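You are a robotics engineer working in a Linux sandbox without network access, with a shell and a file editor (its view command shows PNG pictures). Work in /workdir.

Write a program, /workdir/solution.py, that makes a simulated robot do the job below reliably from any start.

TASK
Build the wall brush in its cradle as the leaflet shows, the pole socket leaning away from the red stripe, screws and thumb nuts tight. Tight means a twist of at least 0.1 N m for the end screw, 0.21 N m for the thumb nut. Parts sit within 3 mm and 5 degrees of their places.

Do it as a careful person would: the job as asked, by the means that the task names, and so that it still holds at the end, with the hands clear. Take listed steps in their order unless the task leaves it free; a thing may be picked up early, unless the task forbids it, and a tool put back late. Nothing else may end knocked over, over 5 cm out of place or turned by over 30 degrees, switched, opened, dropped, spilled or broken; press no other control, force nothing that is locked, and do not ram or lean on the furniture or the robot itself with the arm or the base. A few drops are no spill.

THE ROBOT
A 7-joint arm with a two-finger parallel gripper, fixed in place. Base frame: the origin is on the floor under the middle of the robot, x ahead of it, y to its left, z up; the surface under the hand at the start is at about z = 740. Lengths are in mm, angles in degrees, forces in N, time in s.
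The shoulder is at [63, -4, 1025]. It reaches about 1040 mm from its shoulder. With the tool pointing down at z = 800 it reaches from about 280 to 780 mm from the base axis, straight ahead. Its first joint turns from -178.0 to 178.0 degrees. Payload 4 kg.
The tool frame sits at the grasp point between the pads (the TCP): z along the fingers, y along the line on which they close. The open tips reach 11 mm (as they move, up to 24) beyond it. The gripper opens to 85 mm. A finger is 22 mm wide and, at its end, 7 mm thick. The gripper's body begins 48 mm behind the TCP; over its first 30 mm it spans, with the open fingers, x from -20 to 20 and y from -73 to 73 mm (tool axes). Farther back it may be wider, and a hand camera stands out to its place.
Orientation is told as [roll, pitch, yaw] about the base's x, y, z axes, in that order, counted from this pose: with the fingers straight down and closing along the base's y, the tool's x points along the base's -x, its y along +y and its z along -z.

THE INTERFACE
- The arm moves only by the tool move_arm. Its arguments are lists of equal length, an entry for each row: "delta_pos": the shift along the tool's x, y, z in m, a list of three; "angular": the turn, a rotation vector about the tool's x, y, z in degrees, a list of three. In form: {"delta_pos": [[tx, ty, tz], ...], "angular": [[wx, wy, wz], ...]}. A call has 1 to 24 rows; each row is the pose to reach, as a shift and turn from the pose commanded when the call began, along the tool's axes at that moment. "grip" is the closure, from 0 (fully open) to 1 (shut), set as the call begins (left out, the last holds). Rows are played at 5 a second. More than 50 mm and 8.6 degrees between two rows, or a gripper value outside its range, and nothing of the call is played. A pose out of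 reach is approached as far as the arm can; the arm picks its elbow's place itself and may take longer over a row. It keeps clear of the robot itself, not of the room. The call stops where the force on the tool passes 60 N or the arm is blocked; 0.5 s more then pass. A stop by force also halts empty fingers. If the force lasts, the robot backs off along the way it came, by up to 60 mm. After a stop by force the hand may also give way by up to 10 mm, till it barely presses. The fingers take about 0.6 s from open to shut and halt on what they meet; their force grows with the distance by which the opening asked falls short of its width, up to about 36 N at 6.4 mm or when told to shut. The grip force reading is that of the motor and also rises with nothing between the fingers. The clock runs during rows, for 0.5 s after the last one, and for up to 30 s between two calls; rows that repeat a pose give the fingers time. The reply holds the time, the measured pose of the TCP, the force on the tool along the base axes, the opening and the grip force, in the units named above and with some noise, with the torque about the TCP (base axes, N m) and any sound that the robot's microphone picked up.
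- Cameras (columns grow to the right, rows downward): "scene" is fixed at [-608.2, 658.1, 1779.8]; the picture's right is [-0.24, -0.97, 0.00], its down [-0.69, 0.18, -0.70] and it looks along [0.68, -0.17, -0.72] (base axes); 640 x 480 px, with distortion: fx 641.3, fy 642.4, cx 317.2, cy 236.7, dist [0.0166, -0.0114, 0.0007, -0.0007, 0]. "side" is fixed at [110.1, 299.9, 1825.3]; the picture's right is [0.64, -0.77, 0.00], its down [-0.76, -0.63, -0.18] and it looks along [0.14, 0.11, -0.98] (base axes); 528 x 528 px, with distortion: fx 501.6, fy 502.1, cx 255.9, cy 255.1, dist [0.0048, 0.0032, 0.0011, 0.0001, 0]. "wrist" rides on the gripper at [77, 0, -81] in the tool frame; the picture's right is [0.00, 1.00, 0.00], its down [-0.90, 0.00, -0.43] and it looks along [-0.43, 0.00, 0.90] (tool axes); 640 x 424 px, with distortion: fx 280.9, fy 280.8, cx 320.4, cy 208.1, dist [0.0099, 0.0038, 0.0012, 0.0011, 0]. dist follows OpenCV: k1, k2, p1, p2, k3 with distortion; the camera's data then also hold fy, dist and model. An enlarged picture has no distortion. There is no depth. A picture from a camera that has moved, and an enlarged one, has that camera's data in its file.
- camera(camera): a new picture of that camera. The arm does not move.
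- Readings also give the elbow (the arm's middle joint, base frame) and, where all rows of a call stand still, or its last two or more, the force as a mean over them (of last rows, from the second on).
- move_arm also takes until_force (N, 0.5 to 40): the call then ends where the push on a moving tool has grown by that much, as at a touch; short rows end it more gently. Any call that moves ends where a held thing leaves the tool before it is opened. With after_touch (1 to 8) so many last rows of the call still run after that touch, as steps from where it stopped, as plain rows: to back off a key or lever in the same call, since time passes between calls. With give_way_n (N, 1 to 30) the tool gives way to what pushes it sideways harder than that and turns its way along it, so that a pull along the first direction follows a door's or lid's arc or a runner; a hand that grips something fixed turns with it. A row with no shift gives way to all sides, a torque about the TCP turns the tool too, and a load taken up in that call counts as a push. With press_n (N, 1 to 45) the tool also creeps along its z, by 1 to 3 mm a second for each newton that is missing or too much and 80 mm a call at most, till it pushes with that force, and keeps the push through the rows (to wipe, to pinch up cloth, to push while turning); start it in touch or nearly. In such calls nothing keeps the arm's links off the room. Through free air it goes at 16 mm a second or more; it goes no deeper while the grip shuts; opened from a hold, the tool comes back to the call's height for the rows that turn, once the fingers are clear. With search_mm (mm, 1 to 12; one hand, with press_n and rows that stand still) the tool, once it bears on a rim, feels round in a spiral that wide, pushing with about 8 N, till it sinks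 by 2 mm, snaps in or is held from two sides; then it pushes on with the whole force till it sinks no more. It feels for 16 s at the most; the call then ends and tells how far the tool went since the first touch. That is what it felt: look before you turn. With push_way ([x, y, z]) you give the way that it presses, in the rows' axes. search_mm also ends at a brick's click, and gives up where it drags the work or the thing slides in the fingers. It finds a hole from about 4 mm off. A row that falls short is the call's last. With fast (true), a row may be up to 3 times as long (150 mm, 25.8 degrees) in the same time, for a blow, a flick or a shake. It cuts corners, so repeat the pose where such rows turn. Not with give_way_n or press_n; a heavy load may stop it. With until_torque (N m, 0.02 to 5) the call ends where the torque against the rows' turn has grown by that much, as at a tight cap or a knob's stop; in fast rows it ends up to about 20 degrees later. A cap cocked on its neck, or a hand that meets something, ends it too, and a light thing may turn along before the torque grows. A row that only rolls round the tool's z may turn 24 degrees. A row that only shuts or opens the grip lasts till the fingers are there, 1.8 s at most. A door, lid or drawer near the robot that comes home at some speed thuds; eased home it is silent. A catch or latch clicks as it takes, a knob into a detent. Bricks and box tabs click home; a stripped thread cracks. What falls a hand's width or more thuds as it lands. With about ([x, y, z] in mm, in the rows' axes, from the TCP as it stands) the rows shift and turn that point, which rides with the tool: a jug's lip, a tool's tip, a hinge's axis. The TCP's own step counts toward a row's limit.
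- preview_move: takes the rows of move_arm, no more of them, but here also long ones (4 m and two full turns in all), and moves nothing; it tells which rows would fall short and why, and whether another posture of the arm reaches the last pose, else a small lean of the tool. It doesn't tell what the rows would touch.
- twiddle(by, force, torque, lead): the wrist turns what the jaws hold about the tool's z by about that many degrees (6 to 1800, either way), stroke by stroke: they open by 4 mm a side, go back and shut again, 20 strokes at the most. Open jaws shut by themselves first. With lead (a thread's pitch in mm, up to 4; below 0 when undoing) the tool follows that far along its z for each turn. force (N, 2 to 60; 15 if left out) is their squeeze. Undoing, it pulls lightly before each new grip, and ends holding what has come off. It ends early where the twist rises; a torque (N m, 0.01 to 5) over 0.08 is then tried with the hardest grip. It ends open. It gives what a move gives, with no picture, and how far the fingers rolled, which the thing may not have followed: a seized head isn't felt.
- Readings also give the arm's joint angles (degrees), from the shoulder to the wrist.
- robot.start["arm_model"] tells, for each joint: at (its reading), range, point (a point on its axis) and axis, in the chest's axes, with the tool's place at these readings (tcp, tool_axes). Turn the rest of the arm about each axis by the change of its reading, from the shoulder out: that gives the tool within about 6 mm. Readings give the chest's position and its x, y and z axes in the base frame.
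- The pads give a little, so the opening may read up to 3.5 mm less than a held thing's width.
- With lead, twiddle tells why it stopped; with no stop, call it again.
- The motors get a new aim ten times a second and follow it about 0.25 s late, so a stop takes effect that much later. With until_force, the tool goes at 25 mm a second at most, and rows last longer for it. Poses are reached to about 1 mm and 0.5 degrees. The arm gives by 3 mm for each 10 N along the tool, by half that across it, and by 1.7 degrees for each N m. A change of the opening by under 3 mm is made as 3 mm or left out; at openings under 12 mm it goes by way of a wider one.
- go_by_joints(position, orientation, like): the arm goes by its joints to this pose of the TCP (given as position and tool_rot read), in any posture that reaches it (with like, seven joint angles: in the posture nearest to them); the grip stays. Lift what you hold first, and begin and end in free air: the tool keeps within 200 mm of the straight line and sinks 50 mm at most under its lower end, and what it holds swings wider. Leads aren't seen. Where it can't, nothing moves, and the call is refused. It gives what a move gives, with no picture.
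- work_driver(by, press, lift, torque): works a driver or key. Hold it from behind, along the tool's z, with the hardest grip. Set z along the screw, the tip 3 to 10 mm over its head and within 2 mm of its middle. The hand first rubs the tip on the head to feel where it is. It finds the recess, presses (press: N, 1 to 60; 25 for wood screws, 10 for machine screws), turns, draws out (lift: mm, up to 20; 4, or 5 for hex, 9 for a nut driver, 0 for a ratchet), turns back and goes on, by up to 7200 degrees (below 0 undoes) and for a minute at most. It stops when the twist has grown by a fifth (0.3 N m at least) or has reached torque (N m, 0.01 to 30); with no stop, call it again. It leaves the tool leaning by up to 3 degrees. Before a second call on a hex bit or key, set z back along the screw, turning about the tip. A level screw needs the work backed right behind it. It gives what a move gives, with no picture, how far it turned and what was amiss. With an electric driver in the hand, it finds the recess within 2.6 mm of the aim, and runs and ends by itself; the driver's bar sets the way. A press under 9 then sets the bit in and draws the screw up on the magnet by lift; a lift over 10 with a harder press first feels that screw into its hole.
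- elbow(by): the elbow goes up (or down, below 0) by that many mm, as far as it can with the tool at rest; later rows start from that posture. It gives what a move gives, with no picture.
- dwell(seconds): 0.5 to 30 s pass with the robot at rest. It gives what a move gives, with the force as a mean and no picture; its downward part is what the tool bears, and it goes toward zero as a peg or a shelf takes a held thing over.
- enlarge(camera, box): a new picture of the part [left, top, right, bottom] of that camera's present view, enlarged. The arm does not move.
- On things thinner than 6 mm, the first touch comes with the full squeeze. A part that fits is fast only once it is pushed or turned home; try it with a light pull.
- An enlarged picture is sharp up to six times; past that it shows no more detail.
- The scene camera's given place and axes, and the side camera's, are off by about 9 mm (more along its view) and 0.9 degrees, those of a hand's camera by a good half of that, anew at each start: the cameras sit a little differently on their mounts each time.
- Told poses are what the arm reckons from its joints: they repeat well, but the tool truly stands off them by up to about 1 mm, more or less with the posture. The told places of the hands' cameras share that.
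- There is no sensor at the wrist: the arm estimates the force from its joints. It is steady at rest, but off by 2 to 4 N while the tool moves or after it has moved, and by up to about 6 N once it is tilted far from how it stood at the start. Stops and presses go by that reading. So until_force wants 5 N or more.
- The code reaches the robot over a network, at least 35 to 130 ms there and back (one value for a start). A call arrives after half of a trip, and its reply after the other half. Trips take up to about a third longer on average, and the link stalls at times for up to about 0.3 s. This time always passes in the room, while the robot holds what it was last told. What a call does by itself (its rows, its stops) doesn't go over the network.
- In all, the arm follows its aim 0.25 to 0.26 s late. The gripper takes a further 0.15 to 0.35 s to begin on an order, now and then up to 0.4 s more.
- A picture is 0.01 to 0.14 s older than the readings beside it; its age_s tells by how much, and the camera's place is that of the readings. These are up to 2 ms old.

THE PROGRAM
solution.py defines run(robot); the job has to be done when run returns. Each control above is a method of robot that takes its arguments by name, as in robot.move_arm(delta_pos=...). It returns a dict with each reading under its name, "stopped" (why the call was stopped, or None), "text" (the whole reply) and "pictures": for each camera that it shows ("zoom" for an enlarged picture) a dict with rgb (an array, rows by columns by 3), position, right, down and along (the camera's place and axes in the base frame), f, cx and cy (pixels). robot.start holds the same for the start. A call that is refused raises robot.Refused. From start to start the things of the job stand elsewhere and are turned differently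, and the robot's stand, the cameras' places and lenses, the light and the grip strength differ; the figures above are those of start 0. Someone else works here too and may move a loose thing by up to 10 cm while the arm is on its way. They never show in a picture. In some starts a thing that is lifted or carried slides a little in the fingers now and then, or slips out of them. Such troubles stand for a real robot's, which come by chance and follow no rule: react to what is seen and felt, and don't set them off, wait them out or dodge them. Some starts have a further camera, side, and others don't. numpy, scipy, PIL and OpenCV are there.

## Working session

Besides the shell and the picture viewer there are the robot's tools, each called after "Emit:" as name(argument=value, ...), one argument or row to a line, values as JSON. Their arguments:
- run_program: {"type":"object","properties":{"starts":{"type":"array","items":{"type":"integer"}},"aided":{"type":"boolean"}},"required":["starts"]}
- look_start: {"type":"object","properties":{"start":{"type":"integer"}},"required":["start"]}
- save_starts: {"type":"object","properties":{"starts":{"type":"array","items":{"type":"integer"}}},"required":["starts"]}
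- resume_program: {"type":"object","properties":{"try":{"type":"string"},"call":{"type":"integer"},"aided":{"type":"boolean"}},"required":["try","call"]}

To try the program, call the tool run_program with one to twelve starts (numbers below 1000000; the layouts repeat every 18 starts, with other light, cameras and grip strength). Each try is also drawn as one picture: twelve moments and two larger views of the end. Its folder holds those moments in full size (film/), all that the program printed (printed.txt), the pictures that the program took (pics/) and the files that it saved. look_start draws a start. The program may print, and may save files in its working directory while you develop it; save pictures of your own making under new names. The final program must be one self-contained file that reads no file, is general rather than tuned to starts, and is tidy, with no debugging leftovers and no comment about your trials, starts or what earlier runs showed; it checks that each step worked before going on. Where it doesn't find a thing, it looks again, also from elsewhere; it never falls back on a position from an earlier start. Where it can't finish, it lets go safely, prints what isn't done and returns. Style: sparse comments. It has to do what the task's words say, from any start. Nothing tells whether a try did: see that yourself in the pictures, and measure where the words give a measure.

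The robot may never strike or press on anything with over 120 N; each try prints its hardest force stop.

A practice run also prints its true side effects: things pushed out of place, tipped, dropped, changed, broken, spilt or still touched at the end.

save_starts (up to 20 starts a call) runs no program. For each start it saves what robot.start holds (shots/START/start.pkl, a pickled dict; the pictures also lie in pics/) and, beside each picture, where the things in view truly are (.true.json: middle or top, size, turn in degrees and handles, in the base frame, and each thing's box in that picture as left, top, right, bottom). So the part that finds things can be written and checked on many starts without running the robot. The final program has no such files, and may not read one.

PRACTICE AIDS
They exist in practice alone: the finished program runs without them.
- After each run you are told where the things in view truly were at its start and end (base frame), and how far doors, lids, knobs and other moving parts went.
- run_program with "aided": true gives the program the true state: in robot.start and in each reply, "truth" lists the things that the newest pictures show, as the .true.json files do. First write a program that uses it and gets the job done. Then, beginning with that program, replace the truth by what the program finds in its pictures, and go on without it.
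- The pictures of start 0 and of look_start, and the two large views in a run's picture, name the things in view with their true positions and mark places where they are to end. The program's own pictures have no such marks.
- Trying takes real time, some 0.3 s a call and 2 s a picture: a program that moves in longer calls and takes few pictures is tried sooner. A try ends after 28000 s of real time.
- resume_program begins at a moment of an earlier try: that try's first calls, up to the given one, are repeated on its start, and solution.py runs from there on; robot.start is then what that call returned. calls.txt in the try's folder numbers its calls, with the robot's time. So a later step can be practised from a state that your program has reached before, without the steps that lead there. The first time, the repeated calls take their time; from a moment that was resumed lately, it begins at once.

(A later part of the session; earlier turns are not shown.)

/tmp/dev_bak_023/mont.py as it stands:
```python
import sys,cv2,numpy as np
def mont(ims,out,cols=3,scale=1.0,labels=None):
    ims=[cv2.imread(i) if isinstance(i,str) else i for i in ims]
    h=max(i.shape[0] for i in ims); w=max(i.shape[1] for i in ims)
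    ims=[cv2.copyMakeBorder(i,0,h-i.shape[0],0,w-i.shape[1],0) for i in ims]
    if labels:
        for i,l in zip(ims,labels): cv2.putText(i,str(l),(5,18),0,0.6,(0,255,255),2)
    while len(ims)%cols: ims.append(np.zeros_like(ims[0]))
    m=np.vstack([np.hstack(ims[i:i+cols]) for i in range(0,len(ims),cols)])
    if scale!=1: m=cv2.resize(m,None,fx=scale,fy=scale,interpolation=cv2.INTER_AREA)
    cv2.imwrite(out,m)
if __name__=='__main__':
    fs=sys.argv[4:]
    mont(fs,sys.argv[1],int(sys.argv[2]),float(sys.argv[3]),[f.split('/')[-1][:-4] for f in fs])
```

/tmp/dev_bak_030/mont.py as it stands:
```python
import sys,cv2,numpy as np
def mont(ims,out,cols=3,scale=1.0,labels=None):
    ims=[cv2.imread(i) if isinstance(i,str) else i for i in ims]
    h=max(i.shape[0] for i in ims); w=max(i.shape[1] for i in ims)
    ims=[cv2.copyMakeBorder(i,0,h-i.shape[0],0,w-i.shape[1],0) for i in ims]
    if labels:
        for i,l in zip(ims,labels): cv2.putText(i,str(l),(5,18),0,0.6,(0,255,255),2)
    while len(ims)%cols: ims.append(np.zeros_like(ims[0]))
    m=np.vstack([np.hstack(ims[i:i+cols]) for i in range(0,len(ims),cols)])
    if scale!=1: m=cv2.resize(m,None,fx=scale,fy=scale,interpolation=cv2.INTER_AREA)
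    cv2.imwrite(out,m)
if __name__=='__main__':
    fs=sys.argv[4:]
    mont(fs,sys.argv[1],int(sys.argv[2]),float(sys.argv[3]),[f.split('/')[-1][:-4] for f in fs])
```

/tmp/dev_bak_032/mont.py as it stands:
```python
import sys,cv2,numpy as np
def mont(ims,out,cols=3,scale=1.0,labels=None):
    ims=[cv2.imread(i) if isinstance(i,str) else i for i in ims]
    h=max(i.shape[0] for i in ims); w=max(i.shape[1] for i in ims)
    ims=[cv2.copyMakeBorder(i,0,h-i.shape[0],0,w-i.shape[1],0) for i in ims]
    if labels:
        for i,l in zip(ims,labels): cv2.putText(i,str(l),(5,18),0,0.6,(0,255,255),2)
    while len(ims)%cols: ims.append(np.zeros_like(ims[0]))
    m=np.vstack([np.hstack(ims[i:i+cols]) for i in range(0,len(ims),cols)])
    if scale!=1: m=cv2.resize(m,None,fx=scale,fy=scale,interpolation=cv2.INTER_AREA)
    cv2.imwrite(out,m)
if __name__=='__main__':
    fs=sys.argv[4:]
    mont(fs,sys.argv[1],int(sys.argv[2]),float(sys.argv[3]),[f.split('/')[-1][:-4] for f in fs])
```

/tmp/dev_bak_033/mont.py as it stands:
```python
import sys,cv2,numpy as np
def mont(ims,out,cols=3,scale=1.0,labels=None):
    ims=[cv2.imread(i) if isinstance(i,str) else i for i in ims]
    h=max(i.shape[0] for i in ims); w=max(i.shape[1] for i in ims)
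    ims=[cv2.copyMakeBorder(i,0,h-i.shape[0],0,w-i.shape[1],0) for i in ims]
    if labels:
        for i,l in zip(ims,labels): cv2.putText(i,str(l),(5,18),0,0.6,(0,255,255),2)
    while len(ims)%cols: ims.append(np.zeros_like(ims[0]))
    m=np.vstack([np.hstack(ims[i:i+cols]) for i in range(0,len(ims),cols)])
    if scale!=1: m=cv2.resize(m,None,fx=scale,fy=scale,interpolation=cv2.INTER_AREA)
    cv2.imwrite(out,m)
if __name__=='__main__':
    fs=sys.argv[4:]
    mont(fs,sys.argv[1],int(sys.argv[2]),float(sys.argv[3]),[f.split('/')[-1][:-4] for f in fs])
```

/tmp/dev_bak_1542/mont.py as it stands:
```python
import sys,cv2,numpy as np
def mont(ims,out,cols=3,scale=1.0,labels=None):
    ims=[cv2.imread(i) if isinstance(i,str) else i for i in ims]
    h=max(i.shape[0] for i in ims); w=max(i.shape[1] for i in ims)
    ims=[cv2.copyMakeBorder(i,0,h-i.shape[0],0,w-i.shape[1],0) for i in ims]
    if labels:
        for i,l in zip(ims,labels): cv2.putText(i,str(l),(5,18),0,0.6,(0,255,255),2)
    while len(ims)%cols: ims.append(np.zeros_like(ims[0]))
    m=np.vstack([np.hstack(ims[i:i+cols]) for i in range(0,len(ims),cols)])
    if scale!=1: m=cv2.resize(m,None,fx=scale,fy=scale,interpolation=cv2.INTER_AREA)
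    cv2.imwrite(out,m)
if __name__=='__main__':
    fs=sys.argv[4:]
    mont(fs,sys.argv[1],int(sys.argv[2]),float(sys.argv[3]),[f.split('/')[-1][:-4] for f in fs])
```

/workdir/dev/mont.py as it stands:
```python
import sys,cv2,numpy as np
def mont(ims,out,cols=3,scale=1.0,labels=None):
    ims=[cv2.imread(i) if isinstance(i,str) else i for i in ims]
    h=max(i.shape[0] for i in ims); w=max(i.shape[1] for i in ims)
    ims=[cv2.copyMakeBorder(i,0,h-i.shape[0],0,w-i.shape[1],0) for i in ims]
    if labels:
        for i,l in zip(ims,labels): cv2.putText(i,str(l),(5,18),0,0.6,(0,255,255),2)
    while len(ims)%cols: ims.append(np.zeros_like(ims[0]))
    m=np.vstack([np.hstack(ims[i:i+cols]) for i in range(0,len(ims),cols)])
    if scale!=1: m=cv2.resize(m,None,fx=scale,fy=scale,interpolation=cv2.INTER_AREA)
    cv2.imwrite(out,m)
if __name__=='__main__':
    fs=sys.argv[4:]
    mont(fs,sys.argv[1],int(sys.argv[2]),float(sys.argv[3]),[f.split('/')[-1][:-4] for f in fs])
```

Emit:
run_program(
  starts=[90,91,93,94,96,97,99,101,102,104,105,107],
  aided=true,
)

```text
start 90: the program ran to its end; ended at 614 s after 281 calls; force stops 0; side effects: none; picture: runs/035_start90/film.png
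truly, at the start (base frame, mm): brush frame middle [269.0, 416.0, 756.0], turned -97.0 degrees; vinyl bristle block middle [109.0, 766.0, 764.0], turned -71.0 degrees; concrete bristle block middle [152.0, 620.0, 764.0], turned 30.0 degrees; grout bristle block middle [74.0, 546.0, 764.0], turned -140.0 degrees; concrete bristle block middle [70.0, 640.0, 764.0], turned -22.0 degrees; vinyl bristle block middle [269.0, 762.0, 764.0], turned -131.0 degrees; brush back middle [448.0, 543.0, 758.0], turned -29.0 degrees; pole socket middle [657.0, 241.0, 788.0], turned 66.0 degrees; end screw middle [378.0, 308.0, 744.0], turned 86.0 degrees; thumb nut middle [424.0, 222.0, 749.0], turned -158.0 degrees; end screw middle [504.0, 199.0, 744.0], turned -138.0 degrees; thumb nut middle [402.0, 162.0, 749.0], turned 50.0 degrees; frame rest middle [237.0, 378.0, 746.0], turned -45.0 degrees
truly, at the end (base frame, mm): brush frame middle [328.0, 470.0, 786.0], turned -45.0 degrees; vinyl bristle block middle [109.0, 766.0, 764.0], turned -71.0 degrees; concrete bristle block middle [191.0, 618.0, 756.0], turned -175.0 degrees; grout bristle block middle [328.0, 470.0, 778.0], turned 135.0 degrees; concrete bristle block middle [293.0, 504.0, 778.0], turned 135.0 degrees; vinyl bristle block middle [260.0, 538.0, 778.0], turned 135.0 degrees; brush back middle [448.0, 543.0, 758.0], turned -29.0 degrees; pole socket middle [657.0, 241.0, 788.0], turned 66.0 degrees; end screw middle [377.0, 308.0, 744.0], turned 146.0 degrees; thumb nut middle [424.0, 222.0, 749.0], turned -158.0 degrees; end screw middle [504.0, 199.0, 744.0], turned -138.0 degrees; thumb nut middle [402.0, 162.0, 749.0], turned 50.0 degrees
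the black block at -48 mm: it slipped from the fingers
the black block at -48 mm: it slipped from the fingers
Not done: the black block at 48 mm

start 91: the program ran to its end; ended at 1018 s after 536 calls; force stops 0; side effects: none; picture: runs/035_start91/film.png
truly, at the start (base frame, mm): brush frame middle [284.0, 291.0, 758.0], turned -50.0 degrees; vinyl bristle block middle [32.0, 610.0, 764.0], turned 39.0 degrees; concrete bristle block middle [124.0, 563.0, 764.0], turned 98.0 degrees; grout bristle block middle [190.0, 618.0, 764.0], turned -47.0 degrees; concrete bristle block middle [291.0, 627.0, 764.0], turned -8.0 degrees; vinyl bristle block middle [180.0, 494.0, 764.0], turned 112.0 degrees; brush back middle [476.0, 505.0, 758.0], turned -50.0 degrees; pole socket middle [693.0, 365.0, 788.0], turned -84.0 degrees; end screw middle [310.0, 396.0, 744.0], turned 17.0 degrees; thumb nut middle [489.0, 127.0, 749.0], turned 70.0 degrees; end screw middle [393.0, 315.0, 744.0], turned -27.0 degrees; thumb nut middle [612.0, 267.0, 749.0], turned -104.0 degrees; frame rest middle [284.0, 291.0, 746.0], turned -50.0 degrees
truly, at the end (base frame, mm): brush frame middle [400.0, 400.0, 786.0], turned -45.0 degrees; vinyl bristle block middle [468.0, 332.0, 778.0], turned -45.0 degrees; concrete bristle block middle [434.0, 366.0, 778.0], turned -45.0 degrees; grout bristle block middle [401.0, 400.0, 778.0], turned 135.0 degrees; concrete bristle block middle [366.0, 434.0, 778.0], turned -45.0 degrees; vinyl bristle block middle [333.0, 468.0, 778.0], turned -45.0 degrees; brush back middle [400.0, 400.0, 810.0], turned -45.0 degrees; pole socket middle [411.0, 410.0, 855.0], turned -45.0 degrees; end screw middle [304.0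, 496.0, 803.0], turned 152.0 degrees; thumb nut middle [438.0, 361.0, 831.0], turned 120.0 degrees; end screw middle [496.0, 303.0, 803.0], turned 121.0 degrees; thumb nut middle [362.0, 438.0, 831.0], turned 132.0 degrees; frame rest middle [284.0, 291.0, 746.0], turned -50.0 degrees; screw block middle [552.0, 198.0, 749.0], turned -45.0 degrees; leaflet middle [544.0, 667.0, 873.0], turned -43.0 degrees; cross screwdriver middle [591.0, 46.0, 841.0], turned 26.0 degrees
the frame: it slipped from the fingers
the black block at -48 mm: it slipped from the fingers
the black block at -48 mm: it slipped from the fingers
the yellow block at 0 mm: it slipped from the fingers
the back: it slipped from the fingers
the screw at -136 mm: it slipped from the fingers
the thumb nut at -54 mm: it slipped from the fingers
The brush is built.

start 93: the program ran to its end; ended at 553 s after 307 calls; force stops 0; side effects: none; picture: runs/035_start93/film.png
truly, at the start (base frame, mm): brush frame middle [399.0, 253.0, 758.0], turned -42.0 degrees; vinyl bristle block middle [309.0, 567.0, 764.0], turned -18.0 degrees; concrete bristle block middle [183.0, 538.0, 764.0], turned 14.0 degrees; grout bristle block middle [180.0, 687.0, 764.0], turned 157.0 degrees; concrete bristle block middle [315.0, 660.0, 764.0], turned 100.0 degrees; vinyl bristle block middle [270.0, 465.0, 764.0], turned -119.0 degrees; brush back middle [532.0, 466.0, 758.0], turned -46.0 degrees; pole socket middle [843.0, 345.0, 788.0], turned 44.0 degrees; end screw middle [435.0, 306.0, 744.0], turned -121.0 degrees; thumb nut middle [589.0, 133.0, 749.0], turned 78.0 degrees; end screw middle [712.0, 223.0, 744.0], turned 124.0 degrees; thumb nut middle [699.0, 312.0, 749.0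], turned 125.0 degrees
truly, at the end (base frame, mm): brush frame middle [471.0, 400.0, 786.0], turned -45.0 degrees; vinyl bristle block middle [538.0, 332.0, 778.0], turned -45.0 degrees; concrete bristle block middle [505.0, 366.0, 778.0], turned -45.0 degrees; grout bristle block middle [470.0, 400.0, 778.0], turned 135.0 degrees; concrete bristle block middle [437.0, 434.0, 778.0], turned -45.0 degrees; vinyl bristle block middle [403.0, 468.0, 778.0], turned 135.0 degrees; brush back middle [471.0, 400.0, 810.0], turned 135.0 degrees; pole socket middle [843.0, 345.0, 788.0], turned 44.0 degrees; end screw middle [476.0, 352.0, 752.0], turned 92.0 degrees; thumb nut middle [589.0, 133.0, 749.0], turned 78.0 degrees; end screw middle [375.0, 496.0, 803.0], turned 156.0 degrees; thumb nut middle [699.0, 312.0, 749.0], turned 125.0 degrees
the screw at -136 mm: it slipped from the fingers
the screw at 136 mm: there is no place to look from
Not done: the screw at 136 mm

start 94: the program ran to its end; ended at 730 s after 339 calls; force stops 0; side effects: none; picture: runs/035_start94/film.png
truly, at the start (base frame, mm): brush frame middle [420.0, 307.0, 758.0], turned -33.0 degrees; vinyl bristle block middle [173.0, 561.0, 764.0], turned 37.0 degrees; concrete bristle block middle [63.0, 616.0, 764.0], turned -72.0 degrees; grout bristle block middle [265.0, 451.0, 764.0], turned 41.0 degrees; concrete bristle block middle [298.0, 724.0, 764.0], turned 109.0 degrees; vinyl bristle block middle [388.0, 639.0, 764.0], turned -22.0 degrees; brush back middle [601.0, 421.0, 758.0], turned -63.0 degrees; pole socket middle [828.0, 336.0, 788.0], turned -122.0 degrees; end screw middle [495.0, 120.0, 744.0], turned -157.0 degrees; thumb nut middle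 [324.0, 274.0, 749.0], turned 148.0 degrees; end screw middle [756.0, 207.0, 744.0], turned -82.0 degrees; thumb nut middle [403.0, 185.0, 749.0], turned -76.0 degrees; frame rest middle [378.0, 308.0, 746.0], turned -45.0 degrees; cross screwdriver middle [658.0, 27.0, 841.0], turned 65.0 degrees; screw block middle [622.0, 198.0, 749.0], turned -45.0 degrees; tool block middle [658.0, 28.0, 775.0], turned 65.0 degrees
truly, at the end (base frame, mm): brush frame middle [471.0, 399.0, 786.0], turned -45.0 degrees; vinyl bristle block middle [403.0, 467.0, 778.0], turned -45.0 degrees; concrete bristle block middle [437.0, 433.0, 778.0], turned -45.0 degrees; grout bristle block middle [471.0, 399.0, 778.0], turned -45.0 degrees; concrete bristle block middle [292.0, 557.0, 803.0], turned -96.0 degrees; vinyl bristle block middle [284.0, 553.0, 764.0], turned 120.0 degrees; brush back middle [601.0, 421.0, 758.0], turned -64.0 degrees; pole socket middle [828.0, 336.0, 788.0], turned -122.0 degrees; end screw middle [495.0, 120.0, 744.0], turned -157.0 degrees; thumb nut middle [324.0, 274.0, 749.0], turned 148.0 degrees; end screw middle [756.0, 207.0, 744.0], turned -82.0 degrees; thumb nut middle [403.0, 185.0, 749.0], turned -76.0 degrees
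the white block at -96 mm: it slipped from the fingers
the black block at -48 mm: it slipped from the fingers
the black block at 48 mm: the black block cannot be reached
recovering: there is no place to look from
Not done: the black block at 48 mm

start 96: the program ran to its end; ended at 555 s after 255 calls; force stops 0; side effects: none; picture: runs/035_start96/film.png
truly, at the start (base frame, mm): brush frame middle [272.0, 343.0, 758.0], turned -45.0 degrees; vinyl bristle block middle [171.0, 549.0, 764.0], turned 115.0 degrees; concrete bristle block middle [272.0, 441.0, 764.0], turned 146.0 degrees; grout bristle block middle [112.0, 804.0, 764.0], turned -151.0 degrees; concrete bristle block middle [-52.0, 635.0, 764.0], turned 164.0 degrees; vinyl bristle block middle [88.0, 526.0, 764.0], turned -91.0 degrees; brush back middle [471.0, 514.0, 758.0], turned -59.0 degrees; pole socket middle [631.0, 326.0, 788.0], turned 9.0 degrees; end screw middle [518.0, 77.0, 744.0], turned -66.0 degrees; thumb nut middle [194.0, 330.0, 749.0], turned 115.0 degrees; end screw middle [485.0, 135.0, 744.0], turned 67.0 degrees; thumb nut middle [440.0, 237.0, 749.0], turned -118.0 degrees; frame rest middle [272.0, 343.0, 746.0], turned -45.0 degrees; screw block middle [516.0, 233.0, 749.0], turned -45.0 degrees; cross screwdriver middle [644.0, 103.0, 841.0], turned 13.0 degrees
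truly, at the end (base frame, mm): brush frame middle [364.0, 435.0, 786.0], turned 135.0 degrees; vinyl bristle block middle [296.0, 503.0, 778.0], turned 136.0 degrees; concrete bristle block middle [261.0, 403.0, 758.0], turned 168.0 degrees; grout bristle block middle [363.0, 435.0, 778.0], turned 135.0 degrees; concrete bristle block middle [330.0, 469.0, 778.0], turned 135.0 degrees; vinyl bristle block middle [88.0, 526.0, 764.0], turned -91.0 degrees; brush back middle [471.0, 514.0, 758.0], turned -59.0 degrees; pole socket middle [631.0, 326.0, 788.0], turned 9.0 degrees; end screw middle [518.0, 77.0, 744.0], turned -66.0 degrees; thumb nut middle [194.0, 330.0, 749.0], turned 115.0 degrees; end screw middle [485.0, 135.0, 744.0], turned 67.0 degrees; thumb nut middle [440.0, 237.0, 749.0], turned -118.0 degrees; cross screwdriver middle [644.0, 103.0, 841.0], turned 13.0 degrees; tool block middle [645.0, 103.0, 775.0], turned 13.0 degrees
Not done: the black block at 48 mm

start 97: the program ran to its end; ended at 619 s after 359 calls; force stops 0; side effects: wb tools pz is still touched; picture: runs/035_start97/film.png
truly, at the start (base frame, mm): brush frame middle [327.0, 211.0, 752.0], turned 134.0 degrees; vinyl bristle block middle [222.0, 550.0, 764.0], turned 137.0 degrees; concrete bristle block middle [330.0, 533.0, 764.0], turned -129.0 degrees; grout bristle block middle [369.0, 653.0, 764.0], turned -56.0 degrees; concrete bristle block middle [118.0, 496.0, 764.0], turned -84.0 degrees; vinyl bristle block middle [301.0, 607.0, 764.0], turned 26.0 degrees; brush back middle [520.0, 438.0, 758.0], turned 118.0 degrees; pole socket middle [787.0, 172.0, 788.0], turned -125.0 degrees; end screw middle [704.0, 327.0, 744.0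], turned 161.0 degrees; thumb nut middle [478.0, 72.0, 749.0], turned 48.0 degrees; end screw middle [545.0, 49.0, 744.0], turned -127.0 degrees; thumb nut middle [677.0, 227.0, 749.0], turned 58.0 degrees
truly, at the end (base frame, mm): brush frame middle [470.0, 329.0, 786.0], turned -45.0 degrees; vinyl bristle block middle [538.0, 261.0, 778.0], turned -45.0 degrees; concrete bristle block middle [435.0, 362.0, 778.0], turned -45.0 degrees; grout bristle block middle [470.0, 329.0, 778.0], turned 135.0 degrees; concrete bristle block middle [503.0, 295.0, 778.0], turned 135.0 degrees; vinyl bristle block middle [401.0, 396.0, 778.0], turned -45.0 degrees; brush back middle [468.0, 329.0, 810.0], turned -45.0 degrees; pole socket middle [787.0, 172.0, 788.0], turned -125.0 degrees; end screw middle [373.0, 425.0, 803.0], turned 129.0 degrees; thumb nut middle [478.0, 72.0, 749.0], turned 48.0 degrees; end screw middle [566.0, 233.0, 803.0], turned 118.0 degrees; thumb nut middle [677.0, 227.0, 749.0], turned 58.0 degrees; cross screwdriver middle [196.0, 605.0, 1029.0], turned -46.0 degrees
the black block at -48 mm: it slipped from the fingers
tightening the screw at 136 mm: it slipped from the fingers
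tightening the screw at 136 mm: there is no place to look from
Not done: tightening the screw at 136 mm

start 99: the program ran to its end; ended at 810 s after 459 calls; force stops 0; side effects: none; picture: runs/035_start99/film.png
truly, at the start (base frame, mm): brush frame middle [368.0, 371.0, 756.0], turned 0.0 degrees; vinyl bristle block middle [219.0, 463.0, 764.0], turned 104.0 degrees; concrete bristle block middle [150.0, 504.0, 764.0], turned 57.0 degrees; grout bristle block middle [169.0, 761.0, 764.0], turned 159.0 degrees; concrete bristle block middle [289.0, 747.0, 764.0], turned -43.0 degrees; vinyl bristle block middle [134.0, 620.0, 764.0], turned 35.0 degrees; brush back middle [450.0, 591.0, 758.0], turned 130.0 degrees; pole socket middle [779.0, 317.0, 788.0], turned 14.0 degrees; end screw middle [665.0, 285.0, 744.0], turned -116.0 degrees; thumb nut middle [511.0, 181.0, 749.0], turned 108.0 degrees; end screw middle [537.0, 147.0, 744.0], turned 34.0 degrees; thumb nut middle [483.0, 255.0, 749.0], turned 131.0 degrees; frame rest middle [343.0, 343.0, 746.0], turned -45.0 degrees
truly, at the end (base frame, mm): brush frame middle [435.0, 436.0, 786.0], turned 135.0 degrees; concrete bristle block middle [401.0, 470.0, 778.0], turned -45.0 degrees; grout bristle block middle [435.0, 436.0, 778.0], turned -45.0 degrees; concrete bristle block middle [468.0, 402.0, 778.0], turned -45.0 degrees; vinyl bristle block middle [502.0, 368.0, 778.0], turned -45.0 degrees; brush back middle [435.0, 437.0, 810.0], turned -45.0 degrees; pole socket middle [445.0, 449.0, 855.0], turned -45.0 degrees; end screw middle [339.0, 532.0, 803.0], turned 59.0 degrees; thumb nut middle [472.0, 399.0, 831.0], turned 172.0 degrees; end screw middle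 [531.0, 340.0, 803.0], turned -63.0 degrees; thumb nut middle [397.0, 476.0, 831.0], turned 166.0 degrees; frame rest middle [343.0, 343.0, 746.0], turned -45.0 degrees; screw block middle [587.0, 233.0, 749.0], turned -45.0 degrees; leaflet middle [647.0, 656.0, 873.0], turned -55.0 degrees; cross screwdriver middle [706.0, 104.0, 841.0], turned 33.0 degrees
the frame: it slipped from the fingers
the black block at -48 mm: it slipped from the fingers
the yellow block at 0 mm: it slipped from the fingers
the back: it slipped from the fingers
the screw at -136 mm: it slipped from the fingers
the thumb nut at -54 mm: it slipped from the fingers
The brush is built.

start 101: the program ran to its end; ended at 950 s after 519 calls; force stops 0; side effects: none; picture: runs/035_start101/film.png
truly, at the start (base frame, mm): brush frame middle [320.0, 432.0, 757.0], turned 106.0 degrees; vinyl bristle block middle [70.0, 493.0, 764.0], turned -58.0 degrees; concrete bristle block middle [114.0, 728.0, 764.0], turned 148.0 degrees; grout bristle block middle [-11.0, 654.0, 764.0], turned -86.0 degrees; concrete bristle block middle [259.0, 686.0, 764.0], turned 165.0 degrees; vinyl bristle block middle [52.0, 607.0, 764.0], turned 33.0 degrees; brush back middle [460.0, 523.0, 758.0], turned 135.0 degrees; pole socket middle [605.0, 322.0, 788.0], turned -45.0 degrees; end screw middle [577.0, 508.0, 744.0], turned -14.0 degrees; thumb nut middle [488.0, 339.0, 749.0], turned -35.0 degrees; end screw middle [652.0, 173.0, 744.0], turned -116.0 degrees; thumb nut middle [372.0, 214.0, 749.0], turned 70.0 degrees; frame rest middle [237.0, 378.0, 746.0], turned -45.0 degrees; screw block middle [481.0, 269.0, 749.0], turned -45.0 degrees; cross screwdriver middle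 [553.0, 132.0, 841.0], turned 24.0 degrees; tool block middle [554.0, 133.0, 775.0], turned 24.0 degrees
truly, at the end (base frame, mm): brush frame middle [328.0, 470.0, 786.0], turned -45.0 degrees; vinyl bristle block middle [261.0, 539.0, 778.0], turned 135.0 degrees; concrete bristle block middle [362.0, 436.0, 778.0], turned -45.0 degrees; grout bristle block middle [328.0, 470.0, 778.0], turned 135.0 degrees; concrete bristle block middle [295.0, 504.0, 778.0], turned 135.0 degrees; vinyl bristle block middle [395.0, 403.0, 778.0], turned -45.0 degrees; brush back middle [328.0, 471.0, 810.0], turned -45.0 degrees; pole socket middle [338.0, 483.0, 855.0], turned -45.0 degrees; end screw middle [232.0, 567.0, 803.0], turned 24.0 degrees; thumb nut middle [366.0, 433.0, 831.0], turned 79.0 degrees; end screw middle [424.0, 374.0, 803.0], turned 28.0 degrees; thumb nut middle [290.0, 510.0, 831.0], turned -175.0 degrees; frame rest middle [237.0, 378.0, 746.0], turned -45.0 degrees; screw block middle [481.0, 269.0, 749.0], turned -45.0 degrees; leaflet middle [571.0, 744.0, 873.0], turned -38.0 degrees; cross screwdriver middle [553.0, 132.0, 841.0], turned 24.0 degrees
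the screw at -136 mm: it slipped from the fingers
the screw at 136 mm: it slipped from the fingers
the socket: it slipped from the fingers
the thumb nut at -54 mm: it slipped from the fingers
the thumb nut at 54 mm: it slipped from the fingers
The brush is built.

start 102: the program ran to its end; ended at 1046 s after 544 calls; force stops 0; side effects: none; picture: runs/035_start102/film.png
truly, at the start (base frame, mm): brush frame middle [361.0, 242.0, 758.0], turned 122.0 degrees; vinyl bristle block middle [277.0, 605.0, 764.0], turned 21.0 degrees; concrete bristle block middle [54.0, 535.0, 764.0], turned 150.0 degrees; grout bristle block middle [230.0, 671.0, 764.0], turned -153.0 degrees; concrete bristle block middle [198.0, 390.0, 764.0], turned 131.0 degrees; vinyl bristle block middle [443.0, 589.0, 764.0], turned -105.0 degrees; brush back middle [457.0, 456.0, 758.0], turned -45.0 degrees; pole socket middle [750.0, 385.0, 788.0], turned 36.0 degrees; end screw middle [700.0, 240.0, 744.0], turned 98.0 degrees; thumb nut middle [536.0, 60.0, 749.0], turned 80.0 degrees; end screw middle [761.0, 61.0, 744.0], turned 100.0 degrees; thumb nut middle [630.0, 259.0, 749.0], turned -12.0 degrees; frame rest middle [398.0, 221.0, 746.0], turned -41.0 degrees; screw block middle [587.0, 163.0, 749.0], turned -45.0 degrees; cross screwdriver middle [663.0, 17.0, 841.0], turned 75.0 degrees
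truly, at the end (base frame, mm): brush frame middle [435.0, 364.0, 786.0], turned -45.0 degrees; concrete bristle block middle [470.0, 330.0, 778.0], turned -45.0 degrees; grout bristle block middle [435.0, 364.0, 778.0], turned 135.0 degrees; concrete bristle block middle [401.0, 398.0, 778.0], turned -45.0 degrees; vinyl bristle block middle [503.0, 297.0, 778.0], turned 135.0 degrees; brush back middle [435.0, 364.0, 810.0], turned -45.0 degrees; pole socket middle [446.0, 376.0, 855.0], turned -45.0 degrees; end screw middle [338.0, 460.0, 803.0], turned 148.0 degrees; thumb nut middle [473.0, 326.0, 831.0], turned 9.0 degrees; end screw middle [532.0, 268.0, 803.0], turned -97.0 degrees; thumb nut middle [397.0, 402.0, 831.0], turned -32.0 degrees; frame rest middle [398.0, 221.0, 746.0], turned -41.0 degrees; screw block middle [587.0, 163.0, 749.0], turned -45.0 degrees; leaflet middle [603.0, 662.0, 873.0], turned -40.0 degrees; cross screwdriver middle [663.0, 17.0, 841.0], turned 75.0 degrees
the white block at -96 mm: it slipped from the fingers
the black block at -48 mm: it slipped from the fingers
the black block at 48 mm: it slipped from the fingers
the white block at 96 mm: it slipped from the fingers
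the socket: it slipped from the fingers
The brush is built.

start 104: the program ran to its end; ended at 465 s after 235 calls; force stops 0; side effects: none; picture: runs/035_start104/film.png
truly, at the start (base frame, mm): brush frame middle [344.0, 334.0, 756.0], turned -21.0 degrees; vinyl bristle block middle [63.0, 517.0, 764.0], turned -140.0 degrees; concrete bristle block middle [113.0, 476.0, 764.0], turned -51.0 degrees; grout bristle block middle [171.0, 674.0, 764.0], turned -73.0 degrees; concrete bristle block middle [233.0, 489.0, 764.0], turned -128.0 degrees; vinyl bristle block middle [255.0, 614.0, 764.0], turned -94.0 degrees; brush back middle [468.0, 475.0, 758.0], turned -36.0 degrees; pole socket middle [760.0, 268.0, 788.0], turned -64.0 degrees; end screw middle [606.0, 294.0, 744.0], turned -168.0 degrees; thumb nut middle [640.0, 231.0, 749.0], turned 38.0 degrees; end screw middle [422.0, 139.0, 744.0], turned -169.0 degrees; thumb nut middle [516.0, 35.0, 749.0], turned -173.0 degrees; screw block middle [587.0, 163.0, 749.0], turned -45.0 degrees; frame rest middle [343.0, 272.0, 746.0], turned -45.0 degrees; cross screwdriver middle [708.0, 33.0, 841.0], turned 24.0 degrees; tool block middle [710.0, 33.0, 775.0], turned 24.0 degrees
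truly, at the end (base frame, mm): brush frame middle [436.0, 364.0, 786.0], turned 135.0 degrees; vinyl bristle block middle [63.0, 517.0, 764.0], turned -140.0 degrees; concrete bristle block middle [402.0, 398.0, 778.0], turned -46.0 degrees; grout bristle block middle [435.0, 364.0, 778.0], turned 135.0 degrees; concrete bristle block middle [210.0, 460.0, 761.0], turned -127.0 degrees; vinyl bristle block middle [368.0, 432.0, 778.0], turned 135.0 degrees; brush back middle [468.0, 475.0, 758.0], turned -36.0 degrees; pole socket middle [760.0, 268.0, 788.0], turned -64.0 degrees; end screw middle [606.0, 294.0, 744.0], turned -168.0 degrees; thumb nut middle [640.0, 231.0, 749.0], turned 38.0 degrees; end screw middle [422.0, 139.0, 744.0], turned -169.0 degrees; thumb nut middle [516.0, 35.0, 749.0], turned -173.0 degrees; cross screwdriver middle [708.0, 33.0, 841.0], turned 24.0 degrees; tool block middle [710.0, 33.0, 775.0], turned 24.0 degrees; screw block middle [587.0, 163.0, 749.0], turned -45.0 degrees
the black block at -48 mm: it slipped from the fingers
recovering: index 6 is out of bounds for axis 0 with size 6
Not done: the black block at 48 mm

start 105: the program ran to its end; ended at 997 s after 535 calls; force stops 0; side effects: none; picture: runs/035_start105/film.png
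truly, at the start (base frame, mm): brush frame middle [363.0, 334.0, 758.0], turned -41.0 degrees; vinyl bristle block middle [422.0, 704.0, 764.0], turned -21.0 degrees; concrete bristle block middle [355.0, 550.0, 764.0], turned -49.0 degrees; grout bristle block middle [211.0, 526.0, 764.0], turned -175.0 degrees; concrete bristle block middle [233.0, 701.0, 764.0], turned 63.0 degrees; vinyl bristle block middle [337.0, 649.0, 764.0], turned 151.0 degrees; brush back middle [565.0, 530.0, 758.0], turned -36.0 degrees; pole socket middle [700.0, 329.0, 788.0], turned -112.0 degrees; end screw middle [474.0, 503.0, 744.0], turned 164.0 degrees; thumb nut middle [587.0, 379.0, 749.0], turned 58.0 degrees; end screw middle [822.0, 214.0, 744.0], turned -33.0 degrees; thumb nut middle [560.0, 113.0, 749.0], turned 145.0 degrees; frame rest middle [378.0, 308.0, 746.0], turned -45.0 degrees; cross screwdriver middle [701.0, 134.0, 841.0], turned 47.0 degrees; screw block middle [622.0, 198.0, 749.0], turned -45.0 degrees; tool block middle [702.0, 135.0, 775.0], turned 47.0 degrees
truly, at the end (base frame, mm): brush frame middle [471.0, 400.0, 786.0], turned 135.0 degrees; vinyl bristle block middle [539.0, 332.0, 778.0], turned -45.0 degrees; concrete bristle block middle [505.0, 366.0, 778.0], turned -45.0 degrees; grout bristle block middle [471.0, 400.0, 778.0], turned -45.0 degrees; concrete bristle block middle [437.0, 434.0, 778.0], turned -45.0 degrees; vinyl bristle block middle [404.0, 467.0, 778.0], turned 135.0 degrees; brush back middle [471.0, 399.0, 810.0], turned 135.0 degrees; pole socket middle [482.0, 410.0, 855.0], turned -45.0 degrees; end screw middle [375.0, 496.0, 803.0], turned 147.0 degrees; thumb nut middle [433.0, 437.0, 831.0], turned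 -49.0 degrees; end screw middle [567.0, 304.0, 803.0], turned 118.0 degrees; thumb nut middle [509.0, 361.0, 831.0], turned -135.0 degrees; frame rest middle [378.0, 308.0, 746.0], turned -45.0 degrees; screw block middle [622.0, 198.0, 749.0], turned -45.0 degrees; cross screwdriver middle [701.0, 134.0, 841.0], turned 47.0 degrees; leaflet middle [707.0, 648.0, 873.0], turned -41.0 degrees
the frame: it slipped from the fingers
the black block at -48 mm: it slipped from the fingers
the yellow block at 0 mm: it slipped from the fingers
the back: it slipped from the fingers
the screw at -136 mm: it slipped from the fingers
the thumb nut at -54 mm: move_arm was refused: row 1 steps farther than a row can; nothing moved
The brush is built.

start 107: the program ran to its end; ended at 871 s after 474 calls; force stops 0; side effects: none; picture: runs/035_start107/film.png
truly, at the start (base frame, mm): brush frame middle [319.0, 313.0, 758.0], turned 83.0 degrees; vinyl bristle block middle [389.0, 504.0, 764.0], turned 14.0 degrees; concrete bristle block middle [292.0, 554.0, 764.0], turned 68.0 degrees; grout bristle block middle [585.0, 607.0, 764.0], turned -78.0 degrees; concrete bristle block middle [463.0, 668.0, 764.0], turned -104.0 degrees; vinyl bristle block middle [500.0, 481.0, 764.0], turned -46.0 degrees; brush back middle [589.0, 383.0, 758.0], turned -95.0 degrees; pole socket middle [594.0, -43.0, 788.0], turned 123.0 degrees; end screw middle [299.0, -81.0, 744.0], turned 160.0 degrees; thumb nut middle [606.0, -177.0, 749.0], turned 130.0 degrees; end screw middle [379.0, -237.0, 744.0], turned -130.0 degrees; thumb nut middle [339.0, 16.0, 749.0], turned -8.0 degrees; cross screwdriver middle [427.0, -151.0, 841.0], turned 3.0 degrees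; tool block middle [428.0, -151.0, 775.0], turned 3.0 degrees; screw block middle [430.0, -50.0, 749.0], turned -90.0 degrees
truly, at the end (base frame, mm): brush frame middle [466.0, 200.0, 786.0], turned 90.0 degrees; vinyl bristle block middle [465.0, 104.0, 778.0], turned -90.0 degrees; concrete bristle block middle [465.0, 248.0, 778.0], turned -90.0 degrees; grout bristle block middle [465.0, 200.0, 778.0], turned -90.0 degrees; concrete bristle block middle [465.0, 152.0, 778.0], turned 90.0 degrees; vinyl bristle block middle [465.0, 296.0, 778.0], turned -90.0 degrees; brush back middle [465.0, 200.0, 810.0], turned 90.0 degrees; pole socket middle [481.0, 199.0, 855.0], turned -90.0 degrees; end screw middle [466.0, 64.0, 803.0], turned 3.0 degrees; thumb nut middle [465.0, 146.0, 831.0], turned 170.0 degrees; end screw middle [466.0, 336.0, 803.0], turned 123.0 degrees; thumb nut middle [465.0, 254.0, 831.0], turned 82.0 degrees; frame rest middle [330.0, 231.0, 746.0], turned -90.0 degrees; screw block middle [430.0, -50.0, 749.0], turned -90.0 degrees; cross screwdriver middle [427.0, -151.0, 841.0], turned 3.0 degrees; leaflet middle [792.0, 242.0, 873.0], turned -90.0 degrees
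the screw at -136 mm: it slipped from the fingers
the screw at 136 mm: it slipped from the fingers
the socket: it slipped from the fingers
the thumb nut at -54 mm: it slipped from the fingers
the thumb nut at 54 mm: it slipped from the fingers
The brush is built.
```

```bash
cd /workdir; cat > dev/ev.sh <<'E'
#!/bin/bash
# events of a try: ev.sh TRY FROM TO [width]
grep -E 'DROP|TROUBLE|ranked|chart (fallen )?(black|screw |screwd)| drag |on back|FLIP| sight | plan | pick |done' /workdir/runs/$1/notes.txt | awk -v a=$2 -v b=$3 '$1>=a && $1<=b' | sed -E 's/array//g; s/np.float64//g; s/\. *([],])/\1/g; s/ +/ /g; s/\( ?\[ ?/[/g; s/\]\)/]/g; s/\(\(([-0-9.]+)\)/(\1/g; s/ranked ([a-z_]+ \[[^)]*\)(, [^)]*\))?)[^t]*/\1 /; s/(plan [a-z ]+\([0-9]+).*/\1/; s/(pick [a-z ]+[0-9.]+).*/\1/; s/(sight [a-z ]+[-0-9.]+) \[[^]]*\]/\1/; s/, /,/g; s/fallen/f./' | cut -c1-${4:-150}
E
for s in 90 104; do echo "== $s"; n=$(grep -m1 DROP runs/035_start$s/notes.txt | cut -d' ' -f1); dev/ev.sh 035_start$s $n 999 130 | grep -v "plan\|chart" | head -36; done
```

```text
== 90
103 DROP black block [-118.9 -7.4 106] [239.4 549.6 846]
103 TROUBLE the black block at -48 mm it slipped from the fingers 
106 on_table [(0.82,1,[193,643,740],1),(0.68,0,[97,412,740],0) true [ 0.9 -0.1 -0.1] y0 t81]
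110 on_table [(0.68,1,[193,643,740],1),(0.56,2,[196,644,740],1) true [ 0.4 -0.1 0.4] y0 t81]
110 on_things [(0.52,0,[197,668,749],49),(0.4,1,[191,643,740],7) true [-1.5 -7.2 -8.5] y0 t81]
110 == done recovery 194.90 54
113 sight f. black block 0.82 [true [ 0.3 1.1 -0.1] y0 t81]
116 pick f. black block 46.00
118 TROUBLE the black block at -48 mm it slipped from the fingers 
121 on_table [(0.74,1,[187,616,740],1),(0.74,0,[187,621,740],0) true [ 2.7 -0.4 2] y1 t80]
125 on_table [(0.5,1,[190,615,740],1),(0.49,2,[187,617,740],2) true [0.2 0.3 2.1] y1 t80]
125 on_things [(0.48,1,[193,616,744],11),(0.47,1,[193,616,744],11) true [-0.2 -0.1 -1.9] y1 t80]
129 on_table [(0.65,1,[190,616,740],1),(0.59,3,[192,619,740],1) true [ 0.4 -0.2 2.1] y0 t80]
129 on_things [(0.77,0,[73,638,741],2),(0.59,1,[193,617,745],11) true [-2.1 0.8 -0.9] y-1 t0]
129 == done recovery 262.40 97
135 sight black block 0.96 [true [-0.6 0.9 -0.9] y-0 t0]
138 pick black block 36.00
154 == done the black block at -48 mm 321.20 98
158 sight yellow block 1.00 [true [ 0.4 -0.4 0] y0 t0]
161 pick yellow block 36.00
177 == done the yellow block at 0 mm 356.90 99
180 sight black block 0.00 [true [122.4 -22.6 -6] y26 t80]
182 on_table [(0.68,0,[-2,494,740],0),(0.54,2,[185,616,740],0) true [192.1 122.3 -6] y-41 t80]
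186 ranked on_table [] []
186 ranked on_things [] []
190 on_table [(0.53,0,[191,619,740],0),(0.47,1,[189,616,740],2) true [-1.4 -3. -6] y-86 t80]
190 on_things [(0.5,1,[193,617,744],11),(0.48,1,[193,617,744],10) true [-0.3 -0.4 -1.8] y0 t80]
192 sight black block 0.28 [true [ 1.8 -6.8 -6] y87 t80]
194 on_table [(0.69,1,[188,618,740],1),(0.68,0,[187,620,740],0) true [ 2.2 -2.4 2] y2 t80]
198 on_table [(0.58,1,[190,615,740],0),(0.53,2,[187,616,740],1) true [0.3 0.1 2] y1 t80]
198 on_things [(0.58,1,[193,616,744],11),(0.57,1,[193,616,744],11) true [-0.2 -0.2 -1.5] y-0 t80]
198 drag f. black block [190.5 599.9 776.7] [-31.8 31.8 0] (0.0,[0,0]) [true [0.3 0.1 2] y1 t80]
209 on_table [(0.65,1,[190,619,740],2),(0.58,3,[45,426,740],0) true [ 0.8 -1.1 0] y0 t81]
213 on_table [(0.61,1,[191,618,740],1),(0.46,2,[192,619,740],1) true [-0. 0.1 -0.5] y0 t81]
213 on_things [(0.47,2,[192,619,744],4),(0.45,1,[191,618,741],1) true [ 0.3 -1.2 -9] y66 t81]
213 drag f. black block [192.6 601.7 777] [-31.8 31.8 0] (0.0,[0,0]) [true [-0. 0.1 -0.5] y0 t81]
== 104
98 DROP black block [-231.3 -56. 106] [232.6 488.8 846]
98 TROUBLE the black block at -48 mm it slipped from the fingers 
101 on_table [(0.59,2,[209,459,740],1),(0.45,1,[212,455,740],1) true [0.4 0.5 0.1] y-0 t81]
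105 on_table [(0.46,0,[211,463,740],0),(0.46,2,[212,463,740],5) true [-1.1 -3.1 -3] y-1 t81]
105 on_things [(-0.0,2,[231,453,761],72) true [-3.1 -2.4 -6] y90 t81]
109 on_table [(0.51,2,[212,462,740],2),(0.49,0,[212,462,740],0) true [-1.3 -1.2 -0] y1 t81]
109 on_things [(0.05,0,[114,478,766],0),(0.05,0,[117,480,778],0) true [ -1.2 -2.1 -26] y0 t0]
112 on_table [(0.61,2,[207,460,740],2),(0.56,0,[147,360,740],0) true [ 1.7 -0.7 0.2] y8 t81]
116 on_table [(0.5,0,[211,463,740],0),(0.49,2,[212,461,740],3) true [-1.2 -3.1 -3] y-0 t81]
116 on_things [(0.23,1,[225,456,761],84) true [-1.2 -4.2 -1.4] y-74 t81]
120 TROUBLE recovering index 6 is out of bounds for axis 0 with size 6 Traceback (most recent call last):
121 == done recovery 258.80 89
126 sight black block 1.00 [true [-0.6 0.3 0] y0 t0]
129 pick black block 36.00
144 == done the black block at -48 mm 293.80 90
150 sight yellow block 0.99 [true [-0.3 -0.8 0] y-0 t0]
153 pick yellow block 36.00
173 == done the yellow block at 0 mm 342.10 91
195 sight black block 0.33 [true [-2.3 -3.2 -3] y-1 t81]
197 on_table [(0.59,1,[123,339,740],0),(0.56,3,[128,345,740],0) true [ 87.6 120.8 5] y-82 t81]
201 on_table [(0.17,0,[176,314,740],0) true [ 34. 146.4 -3] y86 t81]
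201 ranked on_things [] []
205 on_table [(0.49,0,[212,463,740],0),(0.41,2,[211,462,740],2) true [-1.8 -2.7 -3] y-0 t81]
205 ranked on_things [] []
209 on_table [(0.49,0,[211,463,740],0),(0.46,0,[109,382,740],0) true [-1.1 -2.5 -3] y-1 t81]
209 on_things [(0.23,3,[283,329,754],3),(0.12,3,[279,322,748],3) true [118. 68.9 0.7] y88 t0]
212 on_table [(0.61,2,[209,461,740],0),(0.57,0,[203,297,740],0) true [ 0.7 -0.9 0.1] y-0 t81]
216 on_table [(0.52,2,[212,461,740],4),(0.49,0,[211,463,740],0) true [-1.3 -0.9 0.5] y-16 t81]
216 ranked on_things [] []
220 on_table [(0.24,0,[222,264,740],0),(0.23,0,[250,243,740],0) true [-12.1 195.9 -3] y-82 t81]
220 on_things [(-0.1,1,[263,317,742],0),(-0.1,1,[263,314,754],0) true [-53.1 143. 3] y-76 t81]
```

```bash
cd /workdir; grep -A22 "index 6" runs/035_start104/notes.txt | grep -v "\^\|~~" | tail -8 | cut -c1-160; cd runs; python3 ../dev/mont.py /tmp/m.png 4 0.6 035_start90/fit_0113_sight.jpg 035_start90/fit_0125_ranked.jpg 035_start90/fit_0213_ranked.jpg 035_start104/fit_0105_ranked.jpg 035_start104/fit_0116_ranked.jpg 035_start104/fit_0195_sight.jpg $(ls 035_start96/fit_0*ranked.jpg | tail -2); cd ..; dev/ev.sh 035_start96 40 999 130 | grep -v "plan\|chart" | head -48
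```

```text
155 hold yellow block 1.00 [-0.2  0.1 -0.2  0.   0.  -0.1] 1.00 [ 0.1 -0.  -0.4 -0.1 -0.2 -0.1] [true [-0.4 -0.1  0.7] y-0 t0]
161 hold yellow block 1.00 [ 0.  -0.  -0.1 -0.1  0.2  0.3] 1.00 [ 0.1 -0.3 -0.1 -0.4  0.2  0.1] [true [-0.5 -0.2  0.6] y-0 t0]
162 remeasure frame 0.98 [ 0.2 -0.2 -0.   0.  -0.  -0.2] [true [-0.1 -0.3  0. ] y0 t0]
170 lower yellow block stopped in row 10: the force o [-0.6 -0.5 -0.2] [ 0.  -0.   4.7  0.4  0.   0.1]
173 remeasure yellow block 1.00 [-0.6 -0.3 -0.   0.   0.  -0. ] [true [-0.4 -0.5  0. ] y0 t0]
173 == done the yellow block at 0 mm 342.10 91
191 chart tool block [0.8, 0.35, 0.33, 0.24] 
191 chart back [0.91, 0.63, 0.62, 0.55] [true [ 0.9 -0.2  0.5] y0 t0]
40 pick frame 50.00
57 == done the frame 112.70 31
57 drag white block [169.8 548.6 788] [-22.5 39. 0] (0.0,[0,0]) [true [1.2 0.3 0] y0 t0]
67 on_table [(0.79,2,[156,583,740],1),(0.71,0,[150,578,740],0) true [-0.6 0.7 -0.2] y6 t81]
71 on_table [(0.75,2,[155,584,740],1),(0.53,1,[157,586,741],2) true [-0.2 0.4 -0.1] y-2 t81]
71 on_things [(0.36,2,[155,584,741],0),(0.19,0,[125,619,755],50) true [-0.1 0.6 -1.2] y3 t81]
74 sight f. white block 0.43 [true [-0.5 0.5 -0.2] y-0 t81]
76 on_table [(0.86,2,[155,584,740],0),(0.62,1,[150,583,740],2) true [ 0. 0.2 -0.3] y0 t81]
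80 on_table [(0.75,2,[155,584,739],1),(0.55,1,[157,585,740],1) true [-0.2 0.5 0.4] y-2 t81]
80 on_things [(0.28,2,[156,583,739],2),(0.2,1,[165,598,747],24) true [-0.7 0.8 0.4] y10 t81]
82 sight f. white block 0.45 [true [-4.4 -0.8 0.5] y-89 t81]
87 pick f. white block 35.90
100 sight white block 1.00 [true [ 0.4 0.1 -0] y-1 t0]
104 pick white block 35.90
122 == done the white block at -96 mm 260.80 73
122 drag black block [270.7 441.4 788] [ 11.6 -43.5 0] (0.0,[0,0]) [true [ 1.3 -0.4 0] y0 t0]
131 on_table [(0.66,0,[200,292,740],0),(0.62,0,[143,357,740],0) true [ 60.8 110.7 -6] y-57 t80]
135 on_table [(0.42,0,[212,269,740],0),(0.25,2,[221,279,740],1) true [ 48.9 134.5 -6] y39 t80]
135 on_things [(-0.02,0,[220,277,742],0),(-0.1,3,[204,263,754],29) true [ 41.1 126.3 -8] y82 t80]
139 on_table [(0.26,0,[171,322,740],0),(0.19,2,[219,419,740],0) true [90.1 81.4 -6] y-23 t80]
139 on_things [(0.01,3,[183,320,763],48),(-0.0,0,[196,390,742],0) true [ 61.4 86.7 -20.7] y84 t80]
143 on_table [(0.4,0,[254,388,740],0),(0.38,3,[258,404,740],0) true [ 7.3 15.5 -6] y-57 t80]
143 on_things [(0.2,0,[353,424,752],1),(0.01,0,[324,471,754],0) true [-92. -21.9 -18.2] y-57 t80]
147 on_table [(0.61,0,[266,406,740],0),(0.57,3,[256,412,740],0) true [-4.8 -3. -6] y90 t80]
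151 on_table [(0.47,1,[262,402,740],2),(0.41,2,[261,404,740],4) true [-1.1 0.3 1.8] y-2 t80]
151 on_things [(0.35,0,[263,438,764],37),(0.29,3,[260,407,753],3) true [ -2. -49.5 -25] y46 t80]
155 on_table [(0.34,1,[310,286,740],0),(0.33,0,[307,283,740],0) true [-48.9 116.5 2] y-58 t80]
155 on_things [(0.21,0,[310,313,755],1),(0.17,2,[315,279,755],27) true [-48.9 90. -21.3] y33 t80]
161 sight black block 0.72 [true [-0.5 0.8 -0] y0 t0]
165 pick black block 35.90
179 == done the black block at -48 mm 419.40 150
182 FLIP [ 72.2 1.1 21.2 112.2 -1.3 26.7 1.5]
186 sight yellow block 0.83 [true [-0.2 0.8 0] y-0 t0]
190 pick yellow block 45.90
204 sight yellow block 1.00 [true [-0.3 -0.5 0] y0 t0]
208 pick yellow block 35.90
224 == done the yellow block at 0 mm 496.30 154
```

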